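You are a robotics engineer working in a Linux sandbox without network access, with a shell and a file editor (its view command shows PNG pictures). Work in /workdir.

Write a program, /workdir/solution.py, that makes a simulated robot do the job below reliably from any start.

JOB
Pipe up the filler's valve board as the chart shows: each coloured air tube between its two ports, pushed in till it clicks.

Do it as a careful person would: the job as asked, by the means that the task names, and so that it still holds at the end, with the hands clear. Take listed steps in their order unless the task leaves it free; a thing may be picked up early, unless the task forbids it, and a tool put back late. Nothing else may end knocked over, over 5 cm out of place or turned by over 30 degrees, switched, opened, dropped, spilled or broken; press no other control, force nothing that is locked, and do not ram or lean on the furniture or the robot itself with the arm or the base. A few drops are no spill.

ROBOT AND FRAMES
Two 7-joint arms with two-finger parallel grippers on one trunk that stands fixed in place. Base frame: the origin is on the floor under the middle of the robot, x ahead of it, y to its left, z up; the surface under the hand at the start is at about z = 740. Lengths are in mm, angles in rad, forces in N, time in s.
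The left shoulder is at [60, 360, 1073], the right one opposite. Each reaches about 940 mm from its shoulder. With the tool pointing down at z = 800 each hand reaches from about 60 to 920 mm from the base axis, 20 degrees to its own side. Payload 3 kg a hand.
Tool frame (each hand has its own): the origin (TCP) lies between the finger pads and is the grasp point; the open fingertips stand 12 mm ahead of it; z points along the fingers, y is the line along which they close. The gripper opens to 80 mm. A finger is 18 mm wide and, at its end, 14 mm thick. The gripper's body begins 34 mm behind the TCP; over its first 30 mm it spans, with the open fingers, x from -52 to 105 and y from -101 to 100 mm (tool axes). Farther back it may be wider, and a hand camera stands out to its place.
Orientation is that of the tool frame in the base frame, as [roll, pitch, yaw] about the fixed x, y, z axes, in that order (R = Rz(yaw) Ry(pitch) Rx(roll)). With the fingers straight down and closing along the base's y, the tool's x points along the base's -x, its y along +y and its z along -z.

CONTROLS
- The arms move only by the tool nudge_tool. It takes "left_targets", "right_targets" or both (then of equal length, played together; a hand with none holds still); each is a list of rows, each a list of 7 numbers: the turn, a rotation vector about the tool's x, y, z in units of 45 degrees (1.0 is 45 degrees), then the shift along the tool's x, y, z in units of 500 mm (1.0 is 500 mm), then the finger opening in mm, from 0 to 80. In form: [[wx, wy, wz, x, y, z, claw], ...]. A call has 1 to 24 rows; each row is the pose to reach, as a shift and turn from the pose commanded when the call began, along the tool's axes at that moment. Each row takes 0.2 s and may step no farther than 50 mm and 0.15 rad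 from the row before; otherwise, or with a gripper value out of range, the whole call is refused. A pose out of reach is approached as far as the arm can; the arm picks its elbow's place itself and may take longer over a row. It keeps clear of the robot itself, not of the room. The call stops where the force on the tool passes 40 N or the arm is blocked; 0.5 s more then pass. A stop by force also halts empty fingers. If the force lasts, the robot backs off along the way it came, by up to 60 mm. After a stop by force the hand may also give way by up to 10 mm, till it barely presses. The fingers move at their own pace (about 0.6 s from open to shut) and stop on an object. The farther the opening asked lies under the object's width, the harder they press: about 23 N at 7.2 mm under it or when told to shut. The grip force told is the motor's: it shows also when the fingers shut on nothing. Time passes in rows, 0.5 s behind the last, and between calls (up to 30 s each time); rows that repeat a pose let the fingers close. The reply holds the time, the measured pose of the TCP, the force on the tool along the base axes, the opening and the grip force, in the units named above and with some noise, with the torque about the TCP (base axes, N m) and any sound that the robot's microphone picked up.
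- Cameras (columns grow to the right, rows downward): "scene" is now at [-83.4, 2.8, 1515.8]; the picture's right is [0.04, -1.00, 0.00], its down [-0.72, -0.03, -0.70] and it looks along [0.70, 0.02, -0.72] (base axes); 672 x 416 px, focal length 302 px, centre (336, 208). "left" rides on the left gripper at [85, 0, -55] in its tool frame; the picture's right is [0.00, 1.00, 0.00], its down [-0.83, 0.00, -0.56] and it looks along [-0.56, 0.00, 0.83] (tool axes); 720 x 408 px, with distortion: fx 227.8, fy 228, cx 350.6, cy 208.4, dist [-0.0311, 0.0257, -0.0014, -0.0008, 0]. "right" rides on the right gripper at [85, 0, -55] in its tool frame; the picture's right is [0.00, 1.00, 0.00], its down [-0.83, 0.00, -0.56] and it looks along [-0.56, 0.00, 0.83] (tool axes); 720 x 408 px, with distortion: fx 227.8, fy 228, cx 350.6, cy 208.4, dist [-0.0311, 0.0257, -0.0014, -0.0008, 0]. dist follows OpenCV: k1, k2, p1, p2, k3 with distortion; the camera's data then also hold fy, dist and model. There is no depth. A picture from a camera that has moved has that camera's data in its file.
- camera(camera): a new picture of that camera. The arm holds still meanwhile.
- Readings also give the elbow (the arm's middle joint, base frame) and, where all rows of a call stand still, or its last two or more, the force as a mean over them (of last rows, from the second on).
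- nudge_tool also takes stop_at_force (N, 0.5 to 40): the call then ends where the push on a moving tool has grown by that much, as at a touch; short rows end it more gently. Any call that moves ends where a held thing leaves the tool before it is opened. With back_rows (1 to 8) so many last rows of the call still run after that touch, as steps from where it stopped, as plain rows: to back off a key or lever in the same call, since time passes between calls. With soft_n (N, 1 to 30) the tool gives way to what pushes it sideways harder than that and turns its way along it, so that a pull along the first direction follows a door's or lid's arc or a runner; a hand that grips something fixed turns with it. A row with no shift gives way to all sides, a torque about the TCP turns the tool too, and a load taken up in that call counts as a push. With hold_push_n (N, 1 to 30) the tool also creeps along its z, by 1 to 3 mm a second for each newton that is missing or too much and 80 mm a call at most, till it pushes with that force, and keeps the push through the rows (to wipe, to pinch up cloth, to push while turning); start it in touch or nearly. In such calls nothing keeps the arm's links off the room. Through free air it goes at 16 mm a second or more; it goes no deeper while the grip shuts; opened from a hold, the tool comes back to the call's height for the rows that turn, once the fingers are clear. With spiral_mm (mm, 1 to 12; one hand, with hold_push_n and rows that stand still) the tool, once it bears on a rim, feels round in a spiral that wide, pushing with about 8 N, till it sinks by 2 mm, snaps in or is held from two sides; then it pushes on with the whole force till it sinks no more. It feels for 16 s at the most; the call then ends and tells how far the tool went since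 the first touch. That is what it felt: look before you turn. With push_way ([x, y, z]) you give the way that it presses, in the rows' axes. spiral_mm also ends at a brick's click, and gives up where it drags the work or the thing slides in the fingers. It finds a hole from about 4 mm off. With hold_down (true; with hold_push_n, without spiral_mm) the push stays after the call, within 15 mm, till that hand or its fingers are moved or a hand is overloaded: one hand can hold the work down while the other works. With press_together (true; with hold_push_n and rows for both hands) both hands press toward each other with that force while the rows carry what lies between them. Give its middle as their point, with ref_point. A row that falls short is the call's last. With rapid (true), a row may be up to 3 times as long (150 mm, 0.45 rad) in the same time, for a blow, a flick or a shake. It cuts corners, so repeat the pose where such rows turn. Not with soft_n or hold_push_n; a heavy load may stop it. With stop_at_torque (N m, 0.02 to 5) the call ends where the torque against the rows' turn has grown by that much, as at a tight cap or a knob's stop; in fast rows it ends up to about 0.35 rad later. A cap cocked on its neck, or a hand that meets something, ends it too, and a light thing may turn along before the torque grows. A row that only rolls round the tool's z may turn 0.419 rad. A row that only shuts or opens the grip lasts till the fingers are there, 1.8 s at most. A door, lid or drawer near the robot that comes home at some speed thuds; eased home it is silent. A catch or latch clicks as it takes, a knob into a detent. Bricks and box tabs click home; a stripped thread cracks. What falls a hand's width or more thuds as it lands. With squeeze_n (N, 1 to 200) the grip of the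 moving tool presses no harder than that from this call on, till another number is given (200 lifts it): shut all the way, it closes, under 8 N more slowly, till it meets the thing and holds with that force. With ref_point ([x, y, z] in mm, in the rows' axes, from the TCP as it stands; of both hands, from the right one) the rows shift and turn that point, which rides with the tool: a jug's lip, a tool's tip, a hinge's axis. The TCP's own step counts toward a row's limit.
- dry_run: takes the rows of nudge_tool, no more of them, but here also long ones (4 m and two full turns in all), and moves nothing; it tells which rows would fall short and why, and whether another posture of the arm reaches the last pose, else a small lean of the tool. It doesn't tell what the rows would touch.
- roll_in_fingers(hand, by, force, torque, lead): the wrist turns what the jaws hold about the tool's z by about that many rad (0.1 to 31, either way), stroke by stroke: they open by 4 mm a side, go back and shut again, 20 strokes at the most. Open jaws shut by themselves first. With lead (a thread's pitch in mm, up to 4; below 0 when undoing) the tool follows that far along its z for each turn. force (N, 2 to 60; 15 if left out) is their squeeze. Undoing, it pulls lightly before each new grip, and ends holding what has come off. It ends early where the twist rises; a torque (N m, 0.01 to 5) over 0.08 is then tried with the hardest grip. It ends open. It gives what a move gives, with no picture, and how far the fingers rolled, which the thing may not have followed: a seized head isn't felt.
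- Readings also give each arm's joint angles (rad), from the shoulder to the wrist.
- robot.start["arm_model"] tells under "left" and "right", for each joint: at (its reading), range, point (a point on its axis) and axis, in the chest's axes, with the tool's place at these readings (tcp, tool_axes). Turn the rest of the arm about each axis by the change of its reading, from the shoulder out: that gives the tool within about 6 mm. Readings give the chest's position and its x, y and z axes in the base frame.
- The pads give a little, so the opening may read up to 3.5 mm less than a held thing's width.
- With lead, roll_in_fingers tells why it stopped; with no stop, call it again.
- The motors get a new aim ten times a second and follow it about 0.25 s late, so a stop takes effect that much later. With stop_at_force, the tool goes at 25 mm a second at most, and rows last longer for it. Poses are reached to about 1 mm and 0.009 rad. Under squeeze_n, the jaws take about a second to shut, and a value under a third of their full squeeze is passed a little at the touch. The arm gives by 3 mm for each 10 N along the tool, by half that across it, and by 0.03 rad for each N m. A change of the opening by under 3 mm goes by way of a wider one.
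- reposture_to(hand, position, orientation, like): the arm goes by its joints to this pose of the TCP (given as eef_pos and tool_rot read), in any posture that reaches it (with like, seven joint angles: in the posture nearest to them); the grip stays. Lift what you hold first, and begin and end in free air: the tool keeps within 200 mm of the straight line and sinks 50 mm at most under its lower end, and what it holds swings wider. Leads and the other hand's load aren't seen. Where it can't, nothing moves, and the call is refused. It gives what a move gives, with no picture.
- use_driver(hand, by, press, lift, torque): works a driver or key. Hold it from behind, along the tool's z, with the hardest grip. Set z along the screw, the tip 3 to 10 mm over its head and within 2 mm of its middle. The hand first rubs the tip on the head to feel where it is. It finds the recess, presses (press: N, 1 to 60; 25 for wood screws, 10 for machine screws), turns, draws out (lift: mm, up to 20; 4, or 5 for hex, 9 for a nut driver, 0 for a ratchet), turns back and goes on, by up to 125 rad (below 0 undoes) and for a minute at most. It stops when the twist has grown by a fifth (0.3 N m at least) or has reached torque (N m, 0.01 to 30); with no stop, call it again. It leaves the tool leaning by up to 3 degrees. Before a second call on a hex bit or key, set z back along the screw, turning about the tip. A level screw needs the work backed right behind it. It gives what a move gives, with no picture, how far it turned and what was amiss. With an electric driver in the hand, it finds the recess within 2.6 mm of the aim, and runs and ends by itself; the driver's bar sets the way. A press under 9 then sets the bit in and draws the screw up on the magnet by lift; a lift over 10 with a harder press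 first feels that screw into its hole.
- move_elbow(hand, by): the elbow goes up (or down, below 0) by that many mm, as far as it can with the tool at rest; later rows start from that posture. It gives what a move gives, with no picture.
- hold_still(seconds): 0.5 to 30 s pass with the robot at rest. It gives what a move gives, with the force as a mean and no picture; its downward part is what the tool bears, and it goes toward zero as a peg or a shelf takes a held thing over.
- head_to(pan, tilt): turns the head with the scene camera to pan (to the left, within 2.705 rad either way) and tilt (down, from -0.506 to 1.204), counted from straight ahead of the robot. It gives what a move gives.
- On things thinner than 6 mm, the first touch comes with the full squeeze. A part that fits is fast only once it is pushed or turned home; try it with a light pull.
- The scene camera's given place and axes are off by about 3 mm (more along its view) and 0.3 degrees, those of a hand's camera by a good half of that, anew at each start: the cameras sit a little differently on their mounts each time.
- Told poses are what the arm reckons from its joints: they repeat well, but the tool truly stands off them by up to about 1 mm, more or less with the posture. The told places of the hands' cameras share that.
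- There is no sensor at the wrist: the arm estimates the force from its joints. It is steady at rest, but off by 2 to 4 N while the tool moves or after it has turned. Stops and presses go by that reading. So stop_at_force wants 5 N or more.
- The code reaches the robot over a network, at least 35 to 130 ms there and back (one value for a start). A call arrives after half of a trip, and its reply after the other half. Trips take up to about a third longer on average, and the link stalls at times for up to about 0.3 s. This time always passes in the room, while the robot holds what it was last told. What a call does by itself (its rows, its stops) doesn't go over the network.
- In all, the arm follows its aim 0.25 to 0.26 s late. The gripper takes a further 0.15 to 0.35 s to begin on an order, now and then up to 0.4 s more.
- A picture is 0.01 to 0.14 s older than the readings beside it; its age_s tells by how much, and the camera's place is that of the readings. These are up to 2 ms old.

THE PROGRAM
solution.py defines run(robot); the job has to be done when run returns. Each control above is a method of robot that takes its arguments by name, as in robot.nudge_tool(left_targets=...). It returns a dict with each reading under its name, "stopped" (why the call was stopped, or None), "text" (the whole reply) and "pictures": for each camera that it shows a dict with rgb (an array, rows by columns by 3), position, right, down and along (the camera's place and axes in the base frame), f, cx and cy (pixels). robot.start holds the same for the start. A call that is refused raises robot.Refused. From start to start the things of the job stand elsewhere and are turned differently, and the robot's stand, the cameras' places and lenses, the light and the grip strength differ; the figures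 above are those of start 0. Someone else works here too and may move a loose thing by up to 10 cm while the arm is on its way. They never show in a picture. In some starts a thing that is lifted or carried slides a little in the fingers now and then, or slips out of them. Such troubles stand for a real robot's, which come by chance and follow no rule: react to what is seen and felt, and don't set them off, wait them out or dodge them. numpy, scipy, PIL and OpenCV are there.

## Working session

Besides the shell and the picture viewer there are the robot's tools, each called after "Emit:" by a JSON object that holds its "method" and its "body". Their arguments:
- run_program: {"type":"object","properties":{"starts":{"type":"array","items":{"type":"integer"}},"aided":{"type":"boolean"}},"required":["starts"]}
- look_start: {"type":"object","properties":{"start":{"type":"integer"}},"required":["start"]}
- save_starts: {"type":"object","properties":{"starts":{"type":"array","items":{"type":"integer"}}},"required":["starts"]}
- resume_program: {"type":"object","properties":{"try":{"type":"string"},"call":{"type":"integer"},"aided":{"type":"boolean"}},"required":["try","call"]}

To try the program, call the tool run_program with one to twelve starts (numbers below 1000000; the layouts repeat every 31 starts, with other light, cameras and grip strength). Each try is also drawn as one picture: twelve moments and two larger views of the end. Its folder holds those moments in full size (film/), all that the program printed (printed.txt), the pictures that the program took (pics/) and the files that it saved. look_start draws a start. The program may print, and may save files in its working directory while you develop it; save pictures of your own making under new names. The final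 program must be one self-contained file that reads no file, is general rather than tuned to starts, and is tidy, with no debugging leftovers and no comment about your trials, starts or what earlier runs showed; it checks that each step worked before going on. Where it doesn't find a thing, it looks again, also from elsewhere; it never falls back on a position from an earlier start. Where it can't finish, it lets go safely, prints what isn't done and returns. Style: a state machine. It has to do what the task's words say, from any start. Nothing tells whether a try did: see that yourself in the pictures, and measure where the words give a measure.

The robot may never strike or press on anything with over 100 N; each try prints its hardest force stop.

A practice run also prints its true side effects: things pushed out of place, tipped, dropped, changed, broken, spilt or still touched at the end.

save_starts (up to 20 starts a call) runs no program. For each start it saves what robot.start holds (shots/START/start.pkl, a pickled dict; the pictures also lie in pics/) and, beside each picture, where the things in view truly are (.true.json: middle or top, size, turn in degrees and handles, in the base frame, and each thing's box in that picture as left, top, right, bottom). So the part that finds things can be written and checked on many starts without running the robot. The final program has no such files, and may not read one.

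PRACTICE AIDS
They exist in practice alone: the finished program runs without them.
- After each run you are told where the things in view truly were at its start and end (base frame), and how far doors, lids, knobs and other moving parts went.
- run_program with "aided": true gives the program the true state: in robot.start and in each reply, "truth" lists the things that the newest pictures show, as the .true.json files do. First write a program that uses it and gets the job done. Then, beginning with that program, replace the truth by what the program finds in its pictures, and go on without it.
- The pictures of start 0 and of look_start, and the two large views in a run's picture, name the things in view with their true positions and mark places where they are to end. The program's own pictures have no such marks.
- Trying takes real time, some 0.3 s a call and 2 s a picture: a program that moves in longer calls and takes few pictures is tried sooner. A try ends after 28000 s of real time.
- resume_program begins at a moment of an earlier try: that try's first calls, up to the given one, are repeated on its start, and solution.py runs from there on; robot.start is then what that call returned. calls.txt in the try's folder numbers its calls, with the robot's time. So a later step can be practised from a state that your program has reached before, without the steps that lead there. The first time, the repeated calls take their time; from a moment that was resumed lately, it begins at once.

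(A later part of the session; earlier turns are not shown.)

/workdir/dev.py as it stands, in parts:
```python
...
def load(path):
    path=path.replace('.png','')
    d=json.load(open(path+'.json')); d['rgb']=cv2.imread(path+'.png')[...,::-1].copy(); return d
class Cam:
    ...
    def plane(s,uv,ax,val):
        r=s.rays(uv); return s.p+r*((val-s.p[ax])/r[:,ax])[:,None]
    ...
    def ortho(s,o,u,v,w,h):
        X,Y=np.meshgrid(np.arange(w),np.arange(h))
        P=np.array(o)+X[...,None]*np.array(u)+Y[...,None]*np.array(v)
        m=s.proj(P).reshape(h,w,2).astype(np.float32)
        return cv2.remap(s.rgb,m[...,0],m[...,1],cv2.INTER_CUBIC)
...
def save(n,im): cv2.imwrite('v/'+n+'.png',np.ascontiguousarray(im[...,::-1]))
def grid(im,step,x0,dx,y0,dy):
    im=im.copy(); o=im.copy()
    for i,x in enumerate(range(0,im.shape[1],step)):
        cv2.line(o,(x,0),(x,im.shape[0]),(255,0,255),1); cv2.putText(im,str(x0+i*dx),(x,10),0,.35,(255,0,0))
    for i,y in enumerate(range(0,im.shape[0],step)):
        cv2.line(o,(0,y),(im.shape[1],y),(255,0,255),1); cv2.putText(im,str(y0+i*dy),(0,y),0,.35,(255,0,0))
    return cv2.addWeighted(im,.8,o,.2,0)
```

```bash
cd /workdir; mkdir -p src; cat > src/1_head.py <<'EOF'
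"""Pipes up the valve board: each coloured air tube between the two ports that the chart names.

Only the hand cameras are used. Lengths are in mm, angles in degrees. A hand's attitude is its
heading (the level direction in which its camera stands out) and its tilt (how far the fingers
lean that way from straight down). A plug is held with its stem pointing along the heading.
"""
from collections import Counter
from dataclasses import dataclass, replace
from itertools import product

import cv2
import numpy as np
from scipy import ndimage
from scipy.optimize import least_squares
from scipy.spatial.transform import Rotation

TABLE = 740.0
UP = np.array([0.0, 0.0, 1.0])
TRAVEL_HEIGHT = TABLE + 170

# A plug is a brass ferrule, a coloured sleeve and a steel stem; its place is the sleeve's middle.
SLEEVE_RADIUS = 7.5
SLEEVE_HALF = 14.0
PLUG_HALF = 23.0
TUBE_RADIUS = 3.0

# Hue and saturation of the colours, in a picture divided by the table's colour.
HUES = {"blue": (-147, 0.65), "orange": (14, 0.61), "yellow": (50, 0.63), "green": (138, 0.40)}
COLOURS = (*HUES, "black")

# The board's build, in its own axes: x into the ports, y to the left, z up from the table.
PORTS = {"R": 320, "A": 245, "B": 175, "1": 76, "2": 38, "3": 0, "4": -38, "5": -76,
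         "C": -155, "D": -211}
PORT_HEIGHT = 39.0
BLOCKS = np.array([
    [[2, 300, 0], [52, 340, 75]], [[11, 305, 75], [41, 335, 105]],
    [[2, 154, 0], [52, 266, 75]], [[18, 126, 32], [34, 154, 48]],
    [[2, -97, 0], [52, 97, 75]], [[13, -92, 75], [46, 92, 97]],
    [[2, -232, 0], [52, -134, 75]], [[18, -262, 32], [34, -232, 48]]], float)

GRIP_TILT = 20.0
LOOK_DOWN_TILT = 34.0


class Trouble(Exception):
    """A step did not go as planned."""


def level(heading):
    """The level unit vector of a heading."""
    angle = np.radians(heading)
    return np.stack([np.cos(angle), np.sin(angle), 0 * angle], axis=-1)


def heading_of(vector):
    return float(np.degrees(np.arctan2(vector[1], vector[0])))


def wrapped(angle, around=0.0):
    """The same angle, within half a turn of another."""
    return (angle - around + 180) % 360 - 180 + around


def unit(vectors):
    return vectors / np.linalg.norm(vectors, axis=-1, keepdims=True)


def corners(box):
    return np.array(list(product(*np.transpose(box))), float)


@dataclass
class Pose:
    position: np.ndarray
    heading: float
    tilt: float

    @property
    def axes(self):
        lean = Rotation.from_euler("ZY", [self.heading, -self.tilt], degrees=True)
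        return lean.as_matrix() @ np.diag([1.0, -1.0, -1.0])

    def shifted(self, by):
        return replace(self, position=self.position + by)

    def at_height(self, z):
        return self.shifted((z - self.position[2]) * UP)

    def toward(self, other, share):
        return Pose(self.position + share * (other.position - self.position),
                    self.heading + share * (other.heading - self.heading),
                    self.tilt + share * (other.tilt - self.tilt))


EOF
cat > src/2_arm.py <<'EOF'
class Arm:
    """One arm: its kinematics, its moves and its camera."""

    def __init__(self, robot, name):
        self.robot, self.name = robot, name
        self.side = 1 if name == "left" else -1
        self.reply = robot.start
        self.model = {key: np.array(value) for key, value in robot.start["arm_model"][name].items()}
        self.chest = np.array(robot.start["chest position"])
        self.pose = Pose(self.read("eef_pos"), 180.0 * self.side, 0.0)
        self.axes = self.measured_axes()
        self.opening = 80.0
        self.mount_error = np.zeros(6)

    def read(self, reading):
        return np.array(self.reply[f"{self.name}_{reading}"], float)

    def measured_axes(self):
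        return Rotation.from_euler("xyz", self.read("tool_rot")).as_matrix()

    def look(self):
        picture = self.robot.camera(camera=self.name)["pictures"][self.name]
        fingers = [self.read("eef_pos") + corners(box) @ self.measured_axes().T
                   for box in finger_boxes(self.read("grip_width"))]
        return View(picture, self.mount_error, fingers)

    def forward(self, joints):
        """The tool's position and axes, the Jacobian and the wrist's position at these joints."""
        model = self.model
        turns = Rotation.from_rotvec(model["axis"] * (joints - model["at"])[:, None]).as_matrix()
        turn, shift, axes, points = np.eye(3), self.chest, [], []
        for step, axis, point in zip(turns, model["axis"], model["point"]):
            axes.append(turn @ axis)
            points.append(turn @ point + shift)
            shift = shift + turn @ (point - step @ point)
            turn = turn @ step
        tool = turn @ model["tcp"] + shift
        jacobian = np.vstack([np.cross(axes, tool - points).T / 300, np.transpose(axes)])
        return tool, turn @ model["tool_axes"].T, jacobian, points[5]

    def posture(self, pose):
        """Joints for a pose, with the elbow up and clear of their limits; None if out of reach."""
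        bearing = -self.side * heading_of(pose.position - self.chest - self.model["point"][0])
        joints = np.radians([bearing, 30, 0, 115, 0, 40, bearing + self.side * pose.heading - 180])
        low, high = self.model["range"].T + [[0.25, 0.25, 0.25, 0.7, 0.25, 0.25, 0.25], [-0.25] * 7]
        centring = np.array([0, 0, 1e-4, 0, 1e-4, 0, 0])
        goal = pose.axes
        for _ in range(40):
            position, axes, jacobian, _ = self.forward(joints)
            miss = np.r_[(pose.position - position) / 300, cv2.Rodrigues(goal @ axes.T)[0][:, 0]]
            excess = joints - np.clip(joints, low, high)
            barrier = 0.1 * (excess != 0)
            step = np.linalg.solve(jacobian.T @ jacobian + np.diag(centring + barrier + 3e-4),
                                   jacobian.T @ miss - centring * joints - barrier * excess)
            joints = joints + step / max(1, np.abs(step).max() / 0.4)
            if np.abs(step).max() < 2e-3:
                break
        natural = abs(joints[2]) < 1.1 and abs(joints[4]) < 1.3
        return joints if natural and np.linalg.norm(miss) < 0.005 else None

    def travel(self, goal, slack=40.0, splits=3):
        """Goes to a pose in a chosen posture, straying at most by slack from the straight way."""
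        joints = self.posture(goal)
        if joints is None:
            raise Trouble(f"the {self.name} hand cannot reach that far")
        halfway = self.pose.toward(goal, 0.5)
        position, axes, _, _ = self.forward((self.read("joint angles") + joints) / 2)
        stray = np.linalg.norm(position - halfway.position) + 70 * np.linalg.norm(axes - halfway.axes)
        if stray > slack and splits and self.posture(halfway) is not None:
            self.travel(halfway, slack, splits - 1)
            self.travel(goal, slack, splits - 1)
            return
        try:
            self.reply = self.robot.reposture_to(
                hand=self.name, position=goal.position.tolist(), like=joints.tolist(),
                orientation=Rotation.from_matrix(goal.axes).as_euler("xyz").tolist())
        except self.robot.Refused:
            self.glide(goal)
            return
        if not self.arrived(goal):
            raise Trouble(f"the {self.name} arm was held up: {self.reply['stopped']}")

    def try_glide(self, goal, step=30.0, rest=0, **options):
        """Moves in a straight line, by step mm a row; tells whether the hand got there."""
        start = self.pose
        turn = np.hypot(goal.heading - start.heading, goal.tilt - start.tilt)
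        count = int(max(np.linalg.norm(goal.position - start.position) / step, turn / 6)) + 1
        way = [start.toward(goal, (i + 1) / count) for i in range(count)] + [goal] * rest
        while way:
            part, way = way[:24], way[24:]
            rows = [[*Rotation.from_matrix(self.axes.T @ pose.axes).as_rotvec() / (np.pi / 4),
                     *self.axes.T @ (pose.position - self.pose.position) / 500, self.opening]
                    for pose in part]
            self.reply = self.robot.nudge_tool(**{f"{self.name}_targets": rows}, **options)
            if not self.arrived(part[-1], "hold_push_n" in options):
                return False
        return True

    def glide(self, goal, step=30.0, rest=0, **options):
        if not self.try_glide(goal, step, rest, **options):
            raise Trouble(f"the {self.name} hand was held up: {self.reply['stopped']}")

    def arrived(self, goal, yielded=False):
        """Notes the pose now commanded: the goal or, after a stop, where the hand stands."""
        position = self.read("eef_pos")
        if not (yielded or self.reply["stopped"] or np.linalg.norm(position - goal.position) > 12):
            self.pose, self.axes = goal, goal.axes
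            return True
        self.axes = self.measured_axes()
        joints = np.degrees(self.read("joint angles"))
        wound = self.side * (180 + joints[6] + joints[4] - joints[2] - joints[0])
        self.pose = Pose(position, wrapped(heading_of(self.axes[:, 0]), wound),
                         float(np.degrees(np.arcsin(self.axes[2, 0]))))
        return False

    def grip(self, opening):
        """Sets the fingers and tells the width at which they come to rest."""
        self.opening = float(opening)
        self.try_glide(self.pose, rest=2)
        for _ in range(3):
            if abs(self.read("grip_width") - opening) < 1 or self.read("finger_force") > 8 > opening:
                break
            self.try_glide(self.pose, rest=1)
        return float(self.read("grip_width"))

    def rise(self, height=TRAVEL_HEIGHT):
        if self.pose.position[2] < height - 1:
            self.glide(self.pose.at_height(height))

    def park(self):
        home = Pose(np.array([420.0, 440.0 * self.side, TABLE + 320]), 120.0 * self.side, 0.0)
        if np.linalg.norm(self.pose.position - home.position) > 5:
            self.rise()
            self.travel(home, slack=80)


def finger_boxes(opening):
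    """Boxes round the fingers, in tool axes."""
    gap = opening / 2
    parts = [(9, 0, 14, -8, 12), (10, 5, 20, -20, -8), (11, 5, 27, -36, -20)]
    return [np.sort([[-x, side * (gap + inner), back], [x, side * (gap + outer), front]], axis=0)
            for x, inner, outer, back, front in parts for side in (1, -1)]


EOF
cat > src/3_view.py <<'EOF'
class View:
    """A hand camera's picture with its geometry."""

    def __init__(self, picture, mount_error, fingers=()):
        self.picture, self.fingers = picture, fingers
        told = np.array([picture["right"], picture["down"], picture["along"]], float)
        self.position = picture["position"] + mount_error[:3] @ told
        self.axes = Rotation.from_rotvec(mount_error[3:], degrees=True).as_matrix() @ told
        self.focal = np.array([picture["f"], picture.get("fy", picture["f"])])
        self.centre = np.array([picture["cx"], picture["cy"]])
        self.distortion = np.array(picture.get("dist", np.zeros(5)), float)
        self.rgb = picture["rgb"]

    def project(self, points):
        local = (points - self.position) @ self.axes.T
        x, y = np.moveaxis(np.clip(local[..., :2] / np.maximum(local[..., 2:], 1), -3, 3), -1, 0)
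        k1, k2, p1, p2, k3 = self.distortion
        r2 = x * x + y * y
        gain = 1 + r2 * (k1 + r2 * (k2 + r2 * k3)) + 2 * (p1 * y + p2 * x)
        return np.stack([x * gain + p2 * r2, y * gain + p1 * r2], axis=-1) * self.focal + self.centre

    def on_plane(self, pixels, point, normal):
        """Where the rays through some pixels meet a plane."""
        flat = (np.reshape(pixels, (-1, 1, 2)) - self.centre) / self.focal
        flat = cv2.undistortPoints(flat, np.eye(3), self.distortion)[:, 0]
        rays = np.c_[flat, np.ones(len(flat))] @ self.axes
        return self.position + rays * ((point - self.position) @ normal / (rays @ normal))[:, None]

    def sample(self, image, points, outside=0.0):
        """An image's values where a 2-D array of points shows."""
        return cv2.remap(image, self.project(points).astype(np.float32), None, cv2.INTER_LINEAR,
                         borderValue=(outside,) * 3)

    def visible(self, solids=()):
        """1 where neither the hand nor one of the given convex solids is in the way, else 0."""
        mask = np.ones(self.rgb.shape[:2], np.uint8)
        mask[-16:] = 0
        for solid in (*self.fingers, *solids):
            if ((solid - self.position) @ self.axes[2]).max() > 1:
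                cv2.fillConvexPoly(mask, cv2.convexHull(self.outline(solid)), 0)
        return cv2.erode(mask, np.ones((3, 3))).astype(np.float32)

    def outline(self, solid):
        """Pixels along the lines between a solid's corners, as far as they are near the picture."""
        share = np.linspace(0, 1, 12)[:, None, None, None]
        pixels = self.project(share * solid + (1 - share) * solid[:, None]).reshape(-1, 2)
        return np.round(np.clip(pixels, -60, np.add(self.rgb.shape[1::-1], 60))).astype(np.int32)

    def table_colour(self):
        """The colour of the bare table: the commonest of the dull, warm tones in the picture."""
        pixels = cv2.resize(self.rgb, None, fx=0.2, fy=0.2, interpolation=cv2.INTER_AREA)
        rows, columns = np.indices(pixels.shape[:2]).reshape(2, -1)
        spots = self.on_plane(np.c_[columns, rows] * 5.0 + 2, TABLE * UP, UP)
        ahead = (spots - self.position) @ self.axes[2] > 0
        on_table = ahead & (np.abs(spots[:, 0] - 540) < 200) & (np.abs(spots[:, 1] - 20) < 360)
        pixels = pixels.reshape(-1, 3)[on_table if on_table.sum() > 50 else ahead] + 1.0
        return np.median(pixels / pixels[:, 1:2], axis=0) * np.percentile(pixels[:, 1], 60)

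    @cached_property
    def relative(self):
        """The picture, smoothed and divided by the table's colour."""
        smooth = cv2.GaussianBlur(self.rgb.astype(np.float32), (0, 0), 0.6)
        return smooth / self.table_colour().astype(np.float32)

    @cached_property
    def hue_and_saturation(self):
        red, green, blue = np.moveaxis(self.relative, -1, 0)
        a, b = red - (green + blue) / 2, 0.866 * (green - blue)
        return np.degrees(np.arctan2(b, a)), np.hypot(a, b) / np.maximum(self.relative.max(axis=-1), 0.4)

    def likeness(self, colour):
        """For each pixel, from 0 to 1, how much it has one of the tubes' colours."""
        hue, saturation = self.hue_and_saturation
        if colour in HUES:
            wanted, full = HUES[colour]
            width = 12 if colour in ("orange", "yellow") else 28
            alike = np.clip(3 - 2.5 * np.abs(wrapped(hue - wanted)) / width, 0, 1)
            return alike * np.clip(saturation / full, 0, 1)
        light = np.minimum(self.relative.max(axis=-1), 1.1)
        size = int(np.clip(32 * self.focal[0] / (self.position[2] - TABLE), 15, 91))
        around = cv2.morphologyEx(light, cv2.MORPH_CLOSE, np.ones((size, size)))
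        dark = np.clip((0.82 - light / np.maximum(around, 0.65)) / 0.4, 0, 1)
        return dark * np.clip((0.34 - saturation) / 0.12, 0, 1)


@dataclass
class Board:
    """The valve board's place: its origin lies at the table's level under port 3."""
    origin: np.ndarray
    heading: float

    @property
    def axes(self):
        return np.array([level(self.heading), level(self.heading + 90), UP])

    def to_base(self, points):
        return self.origin + np.asarray(points, float) @ self.axes

    def to_local(self, points):
        return (points - self.origin) @ self.axes.T

    def port(self, name):
        return self.to_base([0, PORTS[name], PORT_HEIGHT])

    def pose(self, x, y, z, heading, tilt):
        return Pose(self.to_base([x, y, z]), self.heading + heading, tilt)

    def solids(self):
        return [self.to_base(corners(box)) for box in BLOCKS]


def find_board(view):
    """Finds the row of blue port rings by its spacing."""
    blue = cv2.GaussianBlur(view.likeness("blue"), (0, 0), 1.5)
    _, _, stats, middles = cv2.connectedComponentsWithStats((blue > 0.4).astype(np.uint8))
    ring_sized = (stats[:, 4] > 8) & (stats[:, 2:4].max(axis=1) < 30)
    if ring_sized.sum() < 7:
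        return None
    rings = view.on_plane(middles[ring_sized], (TABLE + PORT_HEIGHT) * UP, UP)
    best, found = 7.0, None
    for heading in np.arange(-30, 30.1, 0.5):
        row = np.outer(list(PORTS.values()), level(heading + 90))
        gaps = np.linalg.norm(rings[:, None, None] + row[:, None] - rings, axis=-1).min(axis=-1)
        scores = np.exp(-gaps ** 2 / 70).sum(axis=1)
        if scores.max() > best:
            best, found = scores.max(), Board(rings[scores.argmax()] - PORT_HEIGHT * UP, heading)
    return found


def find_ring(view, blue, board, name):
    """The pixel of the middle of a port's blue ring, or None where it does not show whole."""
    across, upward = np.meshgrid(*[np.arange(-20, 20.1, 0.25)] * 2)
    patch = board.port(name) + across[..., None] * board.axes[1] + upward[..., None] * UP
    radius = np.hypot(across, upward)[32:-32, 32:-32]
    ring = cv2.GaussianBlur(((radius > 3.6) & (radius < 8.2)).astype(np.float32), (0, 0), 3)
    match = cv2.matchTemplate(view.sample(blue, patch), ring, cv2.TM_CCOEFF_NORMED)
    row, column = np.unravel_index(match.argmax(), match.shape)
    around = patch[row + 12:row + 85, column + 12:column + 85]
    if match.max() < 0.75 or view.sample(view.visible(), around).mean() < 0.97:
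        return None
    return view.project(around[36, 36])


def fit_board(board, sightings):
    """Fits the board's place and the cameras' mounting errors to (hand, view, port, pixel) items."""
    hands = sorted({sighting[0] for sighting in sightings})
    spread = np.array([1.5, 1.5, 2.5, 0.2, 0.2, 0.2])

    def unpack(values):
        return Board(values[:3], values[3]), dict(zip(hands, values[4:].reshape(-1, 6) * spread))

    def misses(values):
        trial, errors = unpack(values)
        seen = [View(view.picture, errors[hand]).project(trial.port(name)) - pixel
                for hand, view, name, pixel in sightings]
        return np.r_[np.ravel(seen), values[4:]]

    first = np.r_[board.origin, board.heading, np.zeros(6 * len(hands))]
    return unpack(least_squares(misses, first, loss="soft_l1", max_nfev=15).x)


EOF
sed -i 's/^from itertools import product/from functools import cached_property\nfrom itertools import product/' src/1_head.py
cat > e.py <<'EOF'
def run(robot):
    import pickle
    np.set_printoptions(precision=2,suppress=True,linewidth=200)
    L=Arm(robot,'left');R=Arm(robot,'right')
    R.park()
    L.travel(Pose(np.array([590.,0,940]),180,-12))
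    b=find_board(L.look()); print(b)
    L.travel(b.pose(-190,50,230,180,-40)); L.look()
    S=[]
    for H,ys in((L,(230,40)),(R,(0,-150))):
        for y,(x,z,h,t) in [(ys[0],(-80,110,180,-15)),(ys[1],(-80,110,180,-15)),(ys[1],(-150,170,90,15)),(ys[1],(-140,80,0,35)),(ys[0],(-140,80,0,35))]:
            H.travel(b.pose(x,y,z,h*H.side,t))
            if h==90: continue
            v=H.look(); bl=v.likeness('blue'); got=''
            for n in PORTS:
                if abs(PORTS[n]-y)<150:
                    p=find_ring(v,bl,b,n)
                    if p is not None: S.append((H.name,v,n,p)); got+=n
            print(got,end=' ')
        H.rise()
        for x,y in((-200,-130),(-200,230),(-430,230),(-430,-130)):
            try: H.travel(b.pose(x,y,190,0,34)); H.look()
            except Trouble as e: print(e,x,y)
        H.park()
    print(fit_board(b,S),R.reply['clock'])
    pickle.dump([(h,{k:x for k,x in v.picture.items() if k!='rgb'},n,p) for h,v,n,p in S],open('S.pkl','wb'))
EOF
cat src/[123]*.py e.py > solution.py
```

```text
(no output)
```

Emit:
{"method": "run_program", "body": {"starts": [7,30,25,11], "aided": true}}

```text
start 7: the program ran to its end; ended at 54 s after 43 calls; force stops 0; side effects: none; picture: runs/006_start7/film.png
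truly, at the start (base frame, mm): blue air tube middle [482.0, -17.0, 743.0]; blue plug middle [486.0, 214.0, 747.0], turned 179.0 degrees; blue plug middle [481.0, -248.0, 747.0], turned 0.0 degrees; orange air tube middle [636.0, -90.0, 743.0]; orange plug middle [575.0, 132.0, 747.0], turned 18.0 degrees; orange plug middle [675.0, -317.0, 747.0], turned -171.0 degrees; yellow air tube middle [625.0, 128.0, 745.0]; yellow plug middle [649.0, 316.0, 747.0], turned 175.0 degrees; yellow plug middle [563.0, -50.0, 748.0], turned -44.0 degrees; green air tube middle [672.0, 53.0, 744.0]; green plug middle [715.0, 249.0, 747.0], turned 168.0 degrees; green plug middle [628.0, -143.0, 748.0], turned -25.0 degrees; black air tube middle [682.0, -13.0, 745.0]; black plug middle [645.0, 152.0, 748.0], turned 16.0 degrees; black plug middle [689.0, -183.0, 747.0], turned -180.0 degrees; check valve middle [547.0, -390.0, 763.0], turned 90.0 degrees
truly, at the end (base frame, mm): blue air tube middle [482.0, -17.0, 743.0]; blue plug middle [486.0, 214.0, 747.0], turned 179.0 degrees; blue plug middle [481.0, -248.0, 747.0], turned 0.0 degrees; orange air tube middle [636.0, -90.0, 743.0]; orange plug middle [575.0, 132.0, 747.0], turned 18.0 degrees; orange plug middle [675.0, -317.0, 747.0], turned -171.0 degrees; yellow air tube middle [625.0, 128.0, 745.0]; yellow plug middle [649.0, 316.0, 747.0], turned 175.0 degrees; yellow plug middle [563.0, -50.0, 748.0], turned -44.0 degrees; green air tube middle [672.0, 53.0, 744.0]; green plug middle [715.0, 249.0, 747.0], turned 168.0 degrees; green plug middle [628.0, -143.0, 748.0], turned -25.0 degrees; black air tube middle [682.0, -13.0, 745.0]; black plug middle [645.0, 152.0, 748.0], turned 16.0 degrees; black plug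 middle [689.0, -183.0, 747.0], turned -180.0 degrees; check valve middle [547.0, -450.0, 763.0], turned 90.0 degrees
Board(origin=array([758.9 , -42.74, 740.  ]), heading=np.float64(0.5))
RAB B12345 B12345 RAB the left hand cannot reach that far -200 230
the left hand cannot reach that far -430 230
12345 45CD 45CD 12345 the right hand cannot reach that far -430 -130
(Board(origin=array([759.22, -44.48, 739.74]), heading=np.float64(0.0581355883966726)), {'left': array([-0.87,  0.47, -0.24, -0.03,  0.11, -0.17]), 'right': array([-0.85,  0.54,  1.66,  0.02,  0.11, -0.1 ])}) 54.2

start 30: the program crashed; ended at 38 s after 28 calls; force stops 0; side effects: none; picture: runs/006_start30/film.png
truly, at the start (base frame, mm): blue air tube middle [525.0, 26.0, 745.0]; blue plug middle [532.0, 256.0, 747.0], turned 178.0 degrees; blue plug middle [565.0, -197.0, 747.0], turned 23.0 degrees; orange air tube middle [523.0, -130.0, 743.0]; orange plug middle [549.0, 99.0, 747.0], turned -4.0 degrees; orange plug middle [490.0, -358.0, 747.0], turned 174.0 degrees; yellow air tube middle [677.0, 51.0, 746.0]; yellow plug middle [623.0, 234.0, 747.0], turned -166.0 degrees; yellow plug middle [746.0, -126.0, 749.0], turned 10.0 degrees; green air tube middle [731.0, -166.0, 745.0]; green plug middle [752.0, 33.0, 748.0], turned 173.0 degrees; green plug middle [738.0, -366.0, 747.0], turned 7.0 degrees; black air tube middle [719.0, -40.0, 744.0]; black plug middle [698.0, 129.0, 747.0], turned -178.0 degrees; black plug middle [757.0, -206.0, 747.0], turned 15.0 degrees; cylinder middle [613.0, -440.0, 781.0], turned 90.0 degrees
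truly, at the end (base frame, mm): blue air tube middle [525.0, 26.0, 745.0]; blue plug middle [532.0, 256.0, 747.0], turned 178.0 degrees; blue plug middle [565.0, -197.0, 747.0], turned 23.0 degrees; orange air tube middle [523.0, -130.0, 743.0]; orange plug middle [549.0, 99.0, 747.0], turned -4.0 degrees; orange plug middle [490.0, -358.0, 747.0], turned 174.0 degrees; yellow air tube middle [677.0, 51.0, 746.0]; yellow plug middle [623.0, 234.0, 747.0], turned -166.0 degrees; yellow plug middle [746.0, -126.0, 749.0], turned 10.0 degrees; green air tube middle [731.0, -166.0, 745.0]; green plug middle [752.0, 33.0, 748.0], turned 173.0 degrees; green plug middle [738.0, -366.0, 747.0], turned 7.0 degrees; black air tube middle [719.0, -40.0, 744.0]; black plug middle [698.0, 129.0, 747.0], turned -178.0 degrees; black plug middle [757.0, -206.0, 747.0], turned 15.0 degrees; cylinder middle [613.0, -440.0, 781.0], turned 90.0 degrees
Board(origin=array([760.  , -93.07, 740.  ]), heading=np.float64(0.0))
RAB B12345 B12345 RAB the left hand cannot reach that far -200 230
the left hand cannot reach that far -430 230
12345 45CD Traceback (most recent call last):
  File "<frozen runpy>", line 203, in _run_module_as_main
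  File "<frozen runpy>", line 88, in _run_code
  File "solution.py", line 412, in run
    H.travel(b.pose(x,y,z,h*H.side,t))
    ~~~~~~~~^^^^^^^^^^^^^^^^^^^^^^^^^^
  File "solution.py", line 160, in travel
    raise Trouble(f"the {self.name} hand cannot reach that far")
<run_path>.Trouble: the right hand cannot reach that far

start 25: the program ran to its end; ended at 52 s after 41 calls; force stops 0; side effects: none; picture: runs/006_start25/film.png
truly, at the start (base frame, mm): blue air tube middle [483.0, -27.0, 743.0]; blue plug middle [485.0, 204.0, 747.0], turned 179.0 degrees; blue plug middle [483.0, -257.0, 747.0], turned 0.0 degrees; orange air tube middle [575.0, -69.0, 743.0]; orange plug middle [565.0, 161.0, 747.0], turned 3.0 degrees; orange plug middle [583.0, -300.0, 747.0], turned -178.0 degrees; yellow air tube middle [586.0, 72.0, 744.0]; yellow plug middle [572.0, 263.0, 747.0], turned 5.0 degrees; yellow plug middle [598.0, -118.0, 747.0], turned -177.0 degrees; green air tube middle [697.0, -109.0, 746.0]; green plug middle [766.0, 79.0, 747.0], turned -28.0 degrees; green plug middle [650.0, -304.0, 747.0], turned 171.0 degrees; black air tube middle [728.0, 72.0, 744.0]; black plug middle [735.0, 243.0, 747.0], turned 173.0 degrees; black plug middle [743.0, -97.0, 747.0], turned 10.0 degrees; cylinder middle [613.0, -390.0, 781.0], turned 90.0 degrees
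truly, at the end (base frame, mm): blue air tube middle [483.0, -27.0, 743.0]; blue plug middle [485.0, 204.0, 747.0], turned 179.0 degrees; blue plug middle [483.0, -257.0, 747.0], turned 0.0 degrees; orange air tube middle [575.0, -69.0, 743.0]; orange plug middle [565.0, 161.0, 747.0], turned 3.0 degrees; orange plug middle [583.0, -300.0, 747.0], turned -178.0 degrees; yellow air tube middle [586.0, 72.0, 744.0]; yellow plug middle [572.0, 263.0, 747.0], turned 5.0 degrees; yellow plug middle [598.0, -118.0, 747.0], turned -177.0 degrees; green air tube middle [697.0, -109.0, 746.0]; green plug middle [650.0, -304.0, 747.0], turned 171.0 degrees; black air tube middle [728.0, 72.0, 744.0]; black plug middle [735.0, 243.0, 747.0], turned 173.0 degrees; black plug middle [743.0, -97.0, 747.0], turned 10.0 degrees; check valve middle [547.0, -450.0, 763.0], turned 90.0 degrees; check valve middle [547.0, -390.0, 763.0], turned 90.0 degrees
Board(origin=array([759.46, -42.97, 740.  ]), heading=np.float64(0.0))
RAB B12345 B12345 RAB the left hand cannot reach that far -200 230
the left hand cannot reach that far -430 230
12345 45CD 45CD 12345 the right hand cannot reach that far -200 -130
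the right hand cannot reach that far -430 -130
(Board(origin=array([759.15, -43.8 , 739.99]), heading=np.float64(-0.0333344889603706)), {'left': array([-0.71, -0.36, -0.05,  0.05,  0.07,  0.05]), 'right': array([ 1.58,  1.83,  1.16,  0.18, -0.01, -0.06])}) 51.7

start 11: the program ran to its end; ended at 61 s after 45 calls; force stops 0; side effects: none; picture: runs/006_start11/film.png
truly, at the start (base frame, mm): blue air tube middle [514.0, 76.0, 743.0]; blue plug middle [562.0, 302.0, 747.0], turned 168.0 degrees; blue plug middle [469.0, -150.0, 747.0], turned -11.0 degrees; orange air tube middle [543.0, -69.0, 743.0]; orange plug middle [568.0, 161.0, 747.0], turned -6.0 degrees; orange plug middle [517.0, -298.0, 747.0], turned 173.0 degrees; yellow air tube middle [611.0, 108.0, 744.0]; yellow plug middle [616.0, 298.0, 747.0], turned -1.0 degrees; yellow plug middle [605.0, -83.0, 747.0], turned 178.0 degrees; green air tube middle [615.0, -108.0, 744.0]; green plug middle [642.0, 91.0, 747.0], turned 172.0 degrees; green plug middle [590.0, -307.0, 747.0], turned -7.0 degrees; black air tube middle [728.0, -51.0, 744.0]; black plug middle [722.0, 119.0, 747.0], turned -178.0 degrees; black plug middle [735.0, -222.0, 747.0], turned 3.0 degrees; check valve middle [547.0, -390.0, 763.0], turned 90.0 degrees
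truly, at the end (base frame, mm): blue air tube middle [514.0, 76.0, 743.0]; blue plug middle [562.0, 302.0, 747.0], turned 168.0 degrees; blue plug middle [469.0, -150.0, 747.0], turned -11.0 degrees; orange air tube middle [543.0, -69.0, 743.0]; orange plug middle [568.0, 161.0, 747.0], turned -6.0 degrees; orange plug middle [517.0, -298.0, 747.0], turned 173.0 degrees; yellow air tube middle [611.0, 108.0, 744.0]; yellow plug middle [616.0, 298.0, 747.0], turned -1.0 degrees; yellow plug middle [605.0, -83.0, 747.0], turned 178.0 degrees; green air tube middle [615.0, -108.0, 744.0]; green plug middle [642.0, 91.0, 747.0], turned 172.0 degrees; green plug middle [590.0, -307.0, 747.0], turned -7.0 degrees; black air tube middle [728.0, -51.0, 744.0]; black plug middle [722.0, 119.0, 747.0], turned -178.0 degrees; black plug middle [735.0, -222.0, 747.0], turned 3.0 degrees; check valve middle [547.0, -450.0, 763.0], turned 90.0 degrees
Board(origin=array([760.99, -43.8 , 740.  ]), heading=np.float64(0.0))
RAB B12345 B12345 RAB the left hand cannot reach that far -430 230
12345 45CD 45CD 12345 the right hand cannot reach that far -200 -130
the right hand cannot reach that far -430 -130
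(Board(origin=array([759.97, -44.57, 739.65]), heading=np.float64(-0.05106358633671538)), {'left': array([-0.8 , -0.24,  2.51,  0.04,  0.06, -0.03]), 'right': array([-0.76,  0.98, -1.21,  0.12,  0.  , -0.  ])}) 61.1
```

```bash
cd /workdir; cat > lib.py <<'EOF'
import glob,pickle,types,json,sys,os
from dev import *
exec(''.join(open(f).read() for f in sorted(glob.glob('/workdir/src/*.py'))))
def fake(i=0):
    return types.SimpleNamespace(start=pickle.load(open(f'/workdir/shots/{i}/start.pkl','rb')))
def view(path,opening=80,err=np.zeros(6)):
    d=load(path); C=np.array([d['right'],d['down'],d['along']]); 
    T=np.array([[0,1,0],[-.8273,0,-.5617],[-.5617,0,.8273]]); A=C.T@T; p=d['position']-A@[85,0,-55]
    return View(d,np.array(err),[p+corners(b)@A.T for b in finger_boxes(opening)])
PAL={'blue':(0,90,255),'orange':(255,70,0),'yellow':(230,200,0),'green':(0,170,0),'black':(0,0,0)}
def paint(maps):
    o=np.full(next(iter(maps.values())).shape+(3,),255.)
    for c,m in maps.items(): o=o*(1-m[...,None])+m[...,None]*np.array(PAL[c])
    return o.astype(np.uint8)
EOF
cat > t.py <<'EOF'
from lib import *
for s in (7,25,11):
    S=pickle.load(open(f'runs/006_start{s}/S.pkl','rb')); names=list(PORTS)
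    def f(v):
        b=Board(v[:3],v[3]); e={'left':v[4:10],'right':v[10:16]}; o=v[16:].reshape(-1,3)
        return np.r_[np.ravel([View(dict(p,rgb=0),e[h]*[1.5,1.5,2.5,.2,.2,.2]).project(b.port(n)+o[names.index(n)])-u for h,p,n,u in S]),v[4:16],v[16:]/2]
    r=least_squares(f,np.r_[759,-44,740,np.zeros(43)]); o=r.x[16:].reshape(-1,3); print((o-o[5]).T[1],abs(o[:,[0,2]]).max(0),r.fun[:2*len(S)].std())
print([os.path.basename(f)[:5] for f in sorted(glob.glob('runs/006_start25/pics/*.png'))])
rows=[]
for s,y,ns in((25,-44,(-5,)),(7,-44.4,(-3,))):
  b=Board(np.array([759.2,y,740]),0); F=sorted(glob.glob(f'runs/006_start{s}/pics/*.png'))
  for f in ([f for f in F if 'left' in f][-2:-1] if s==25 else F[-3:-2])+[F[-5]]:
    v=view(f); m=v.visible(b.solids()); o=paint({c:v.likeness(c) for c in COLOURS}); o[m==0]=o[m==0]//3+np.array([170,130,170],np.uint8)
    im=v.rgb.copy(); cv2.drawContours(im,cv2.findContours(m.astype(np.uint8),cv2.RETR_LIST,1)[0],-1,(255,0,255))
    rows.append(np.hstack([im,o]))
save('a',np.vstack(rows[:3]))
EOF
python3 t.py
```

```text
[ 0.54  0.24  0.23  0.35  0.17  0.   -0.07 -0.11  2.77  2.46] [0.34 0.46] 0.23430573269206162
[ 0.46  0.5   0.53  0.34  0.15  0.    0.11 -0.02  2.54  1.89] [0.59 0.75] 0.3891451767864573
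[ 0.07  0.12  0.37  0.31  0.07  0.   -0.22 -0.51  1.98  1.2 ] [0.37 1.06] 0.46709090745489695
['000_l', '000_r', '000_s', '003_l', '006_l', '008_l', '010_l', '015_l', '018_l', '021_l', '024_l', '030_r', '032_r', '038_r', '041_r', '044_r', '046_r']
```

View /workdir/v/a.png

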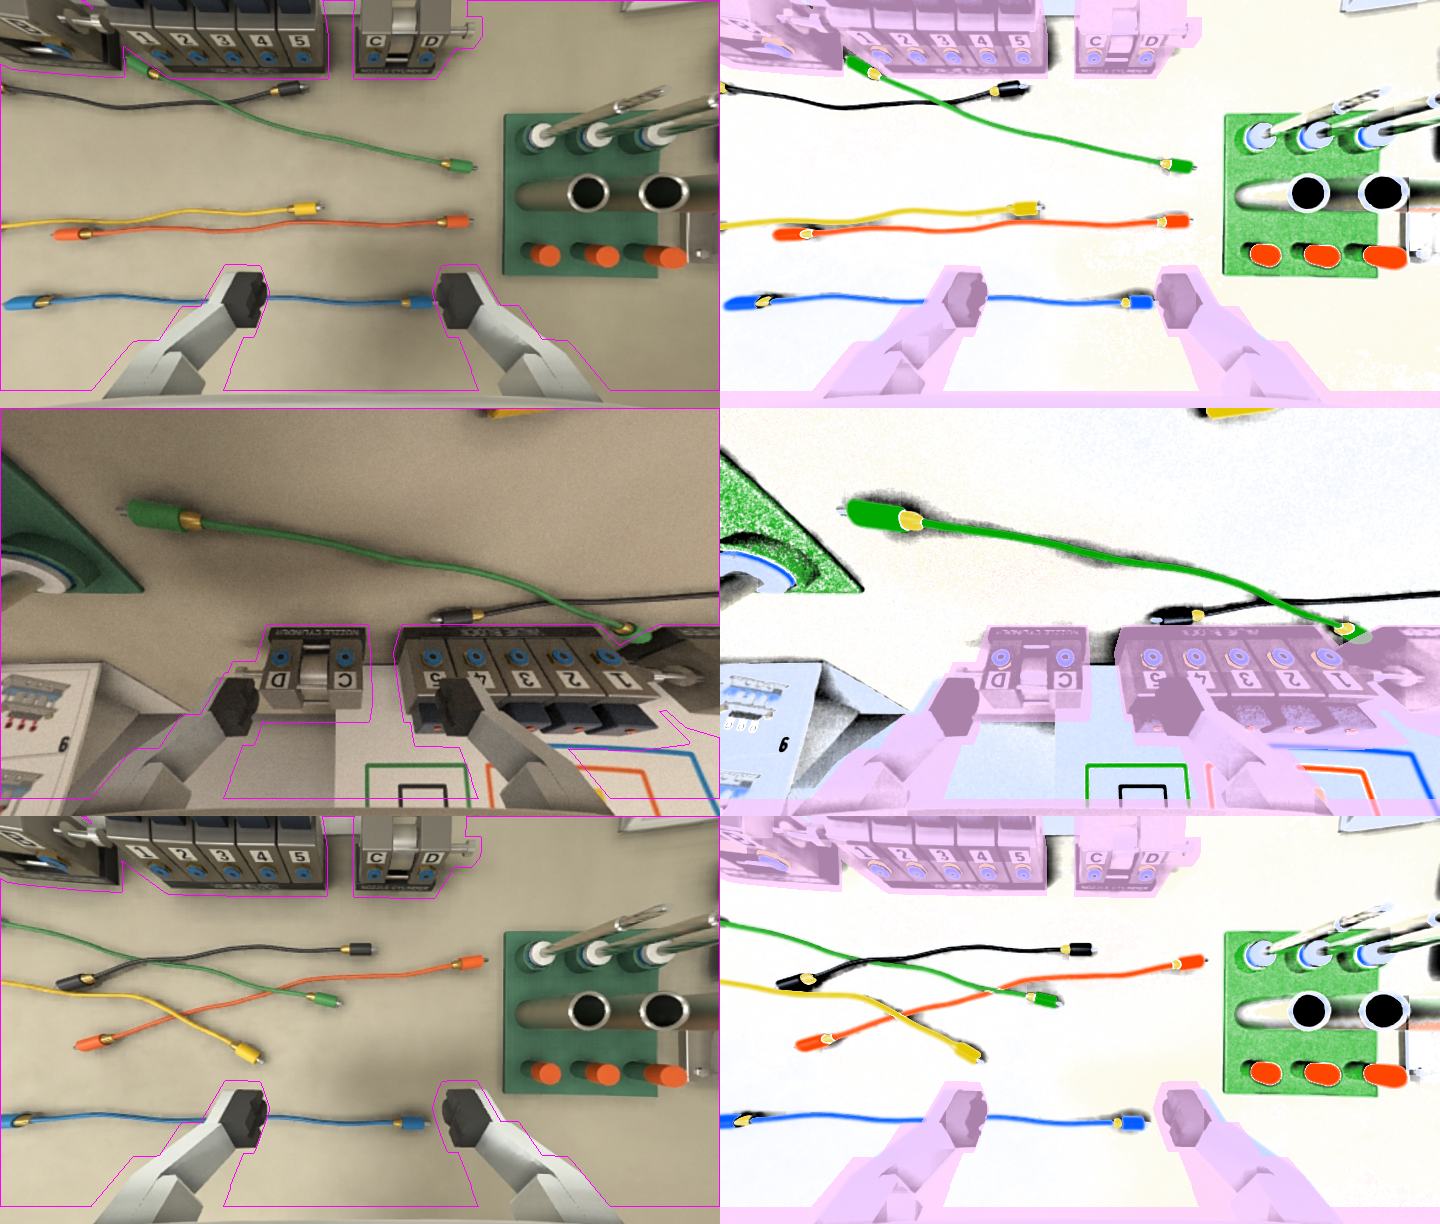

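```bash
cd /workdir; cat > t.py <<'EOF'
from lib import *
c=Cam('runs/005_start0/pics/080_left')
a=grid(c.ortho([759+70,5+180,752],[0,-1/4,0],[-1/4,0,0],440,360),40,180,-10,70,-10)
c=Cam('runs/003_start0/pics/029_left')
b=grid(c.ortho([759-20,5+95,850],[1/3,0,0],[0,0,-1/3],330,360),30,-20,10,110,-10)
c=Cam('runs/006_start25/pics/032_right')
d=grid(c.ortho([759+5,-44-60,850],[0,-1/3,0],[0,0,-1/3],670,360),30,-60,-10,110,-10)
e=[load(sorted(glob.glob(f'runs/006_start{s}/pics/*left.png'))[2])['rgb'] for s in (7,11)]
save('a',np.vstack([np.hstack([a,b,d]),np.hstack(e)]))
EOF
python3 t.py
```

```text
(no output)
```

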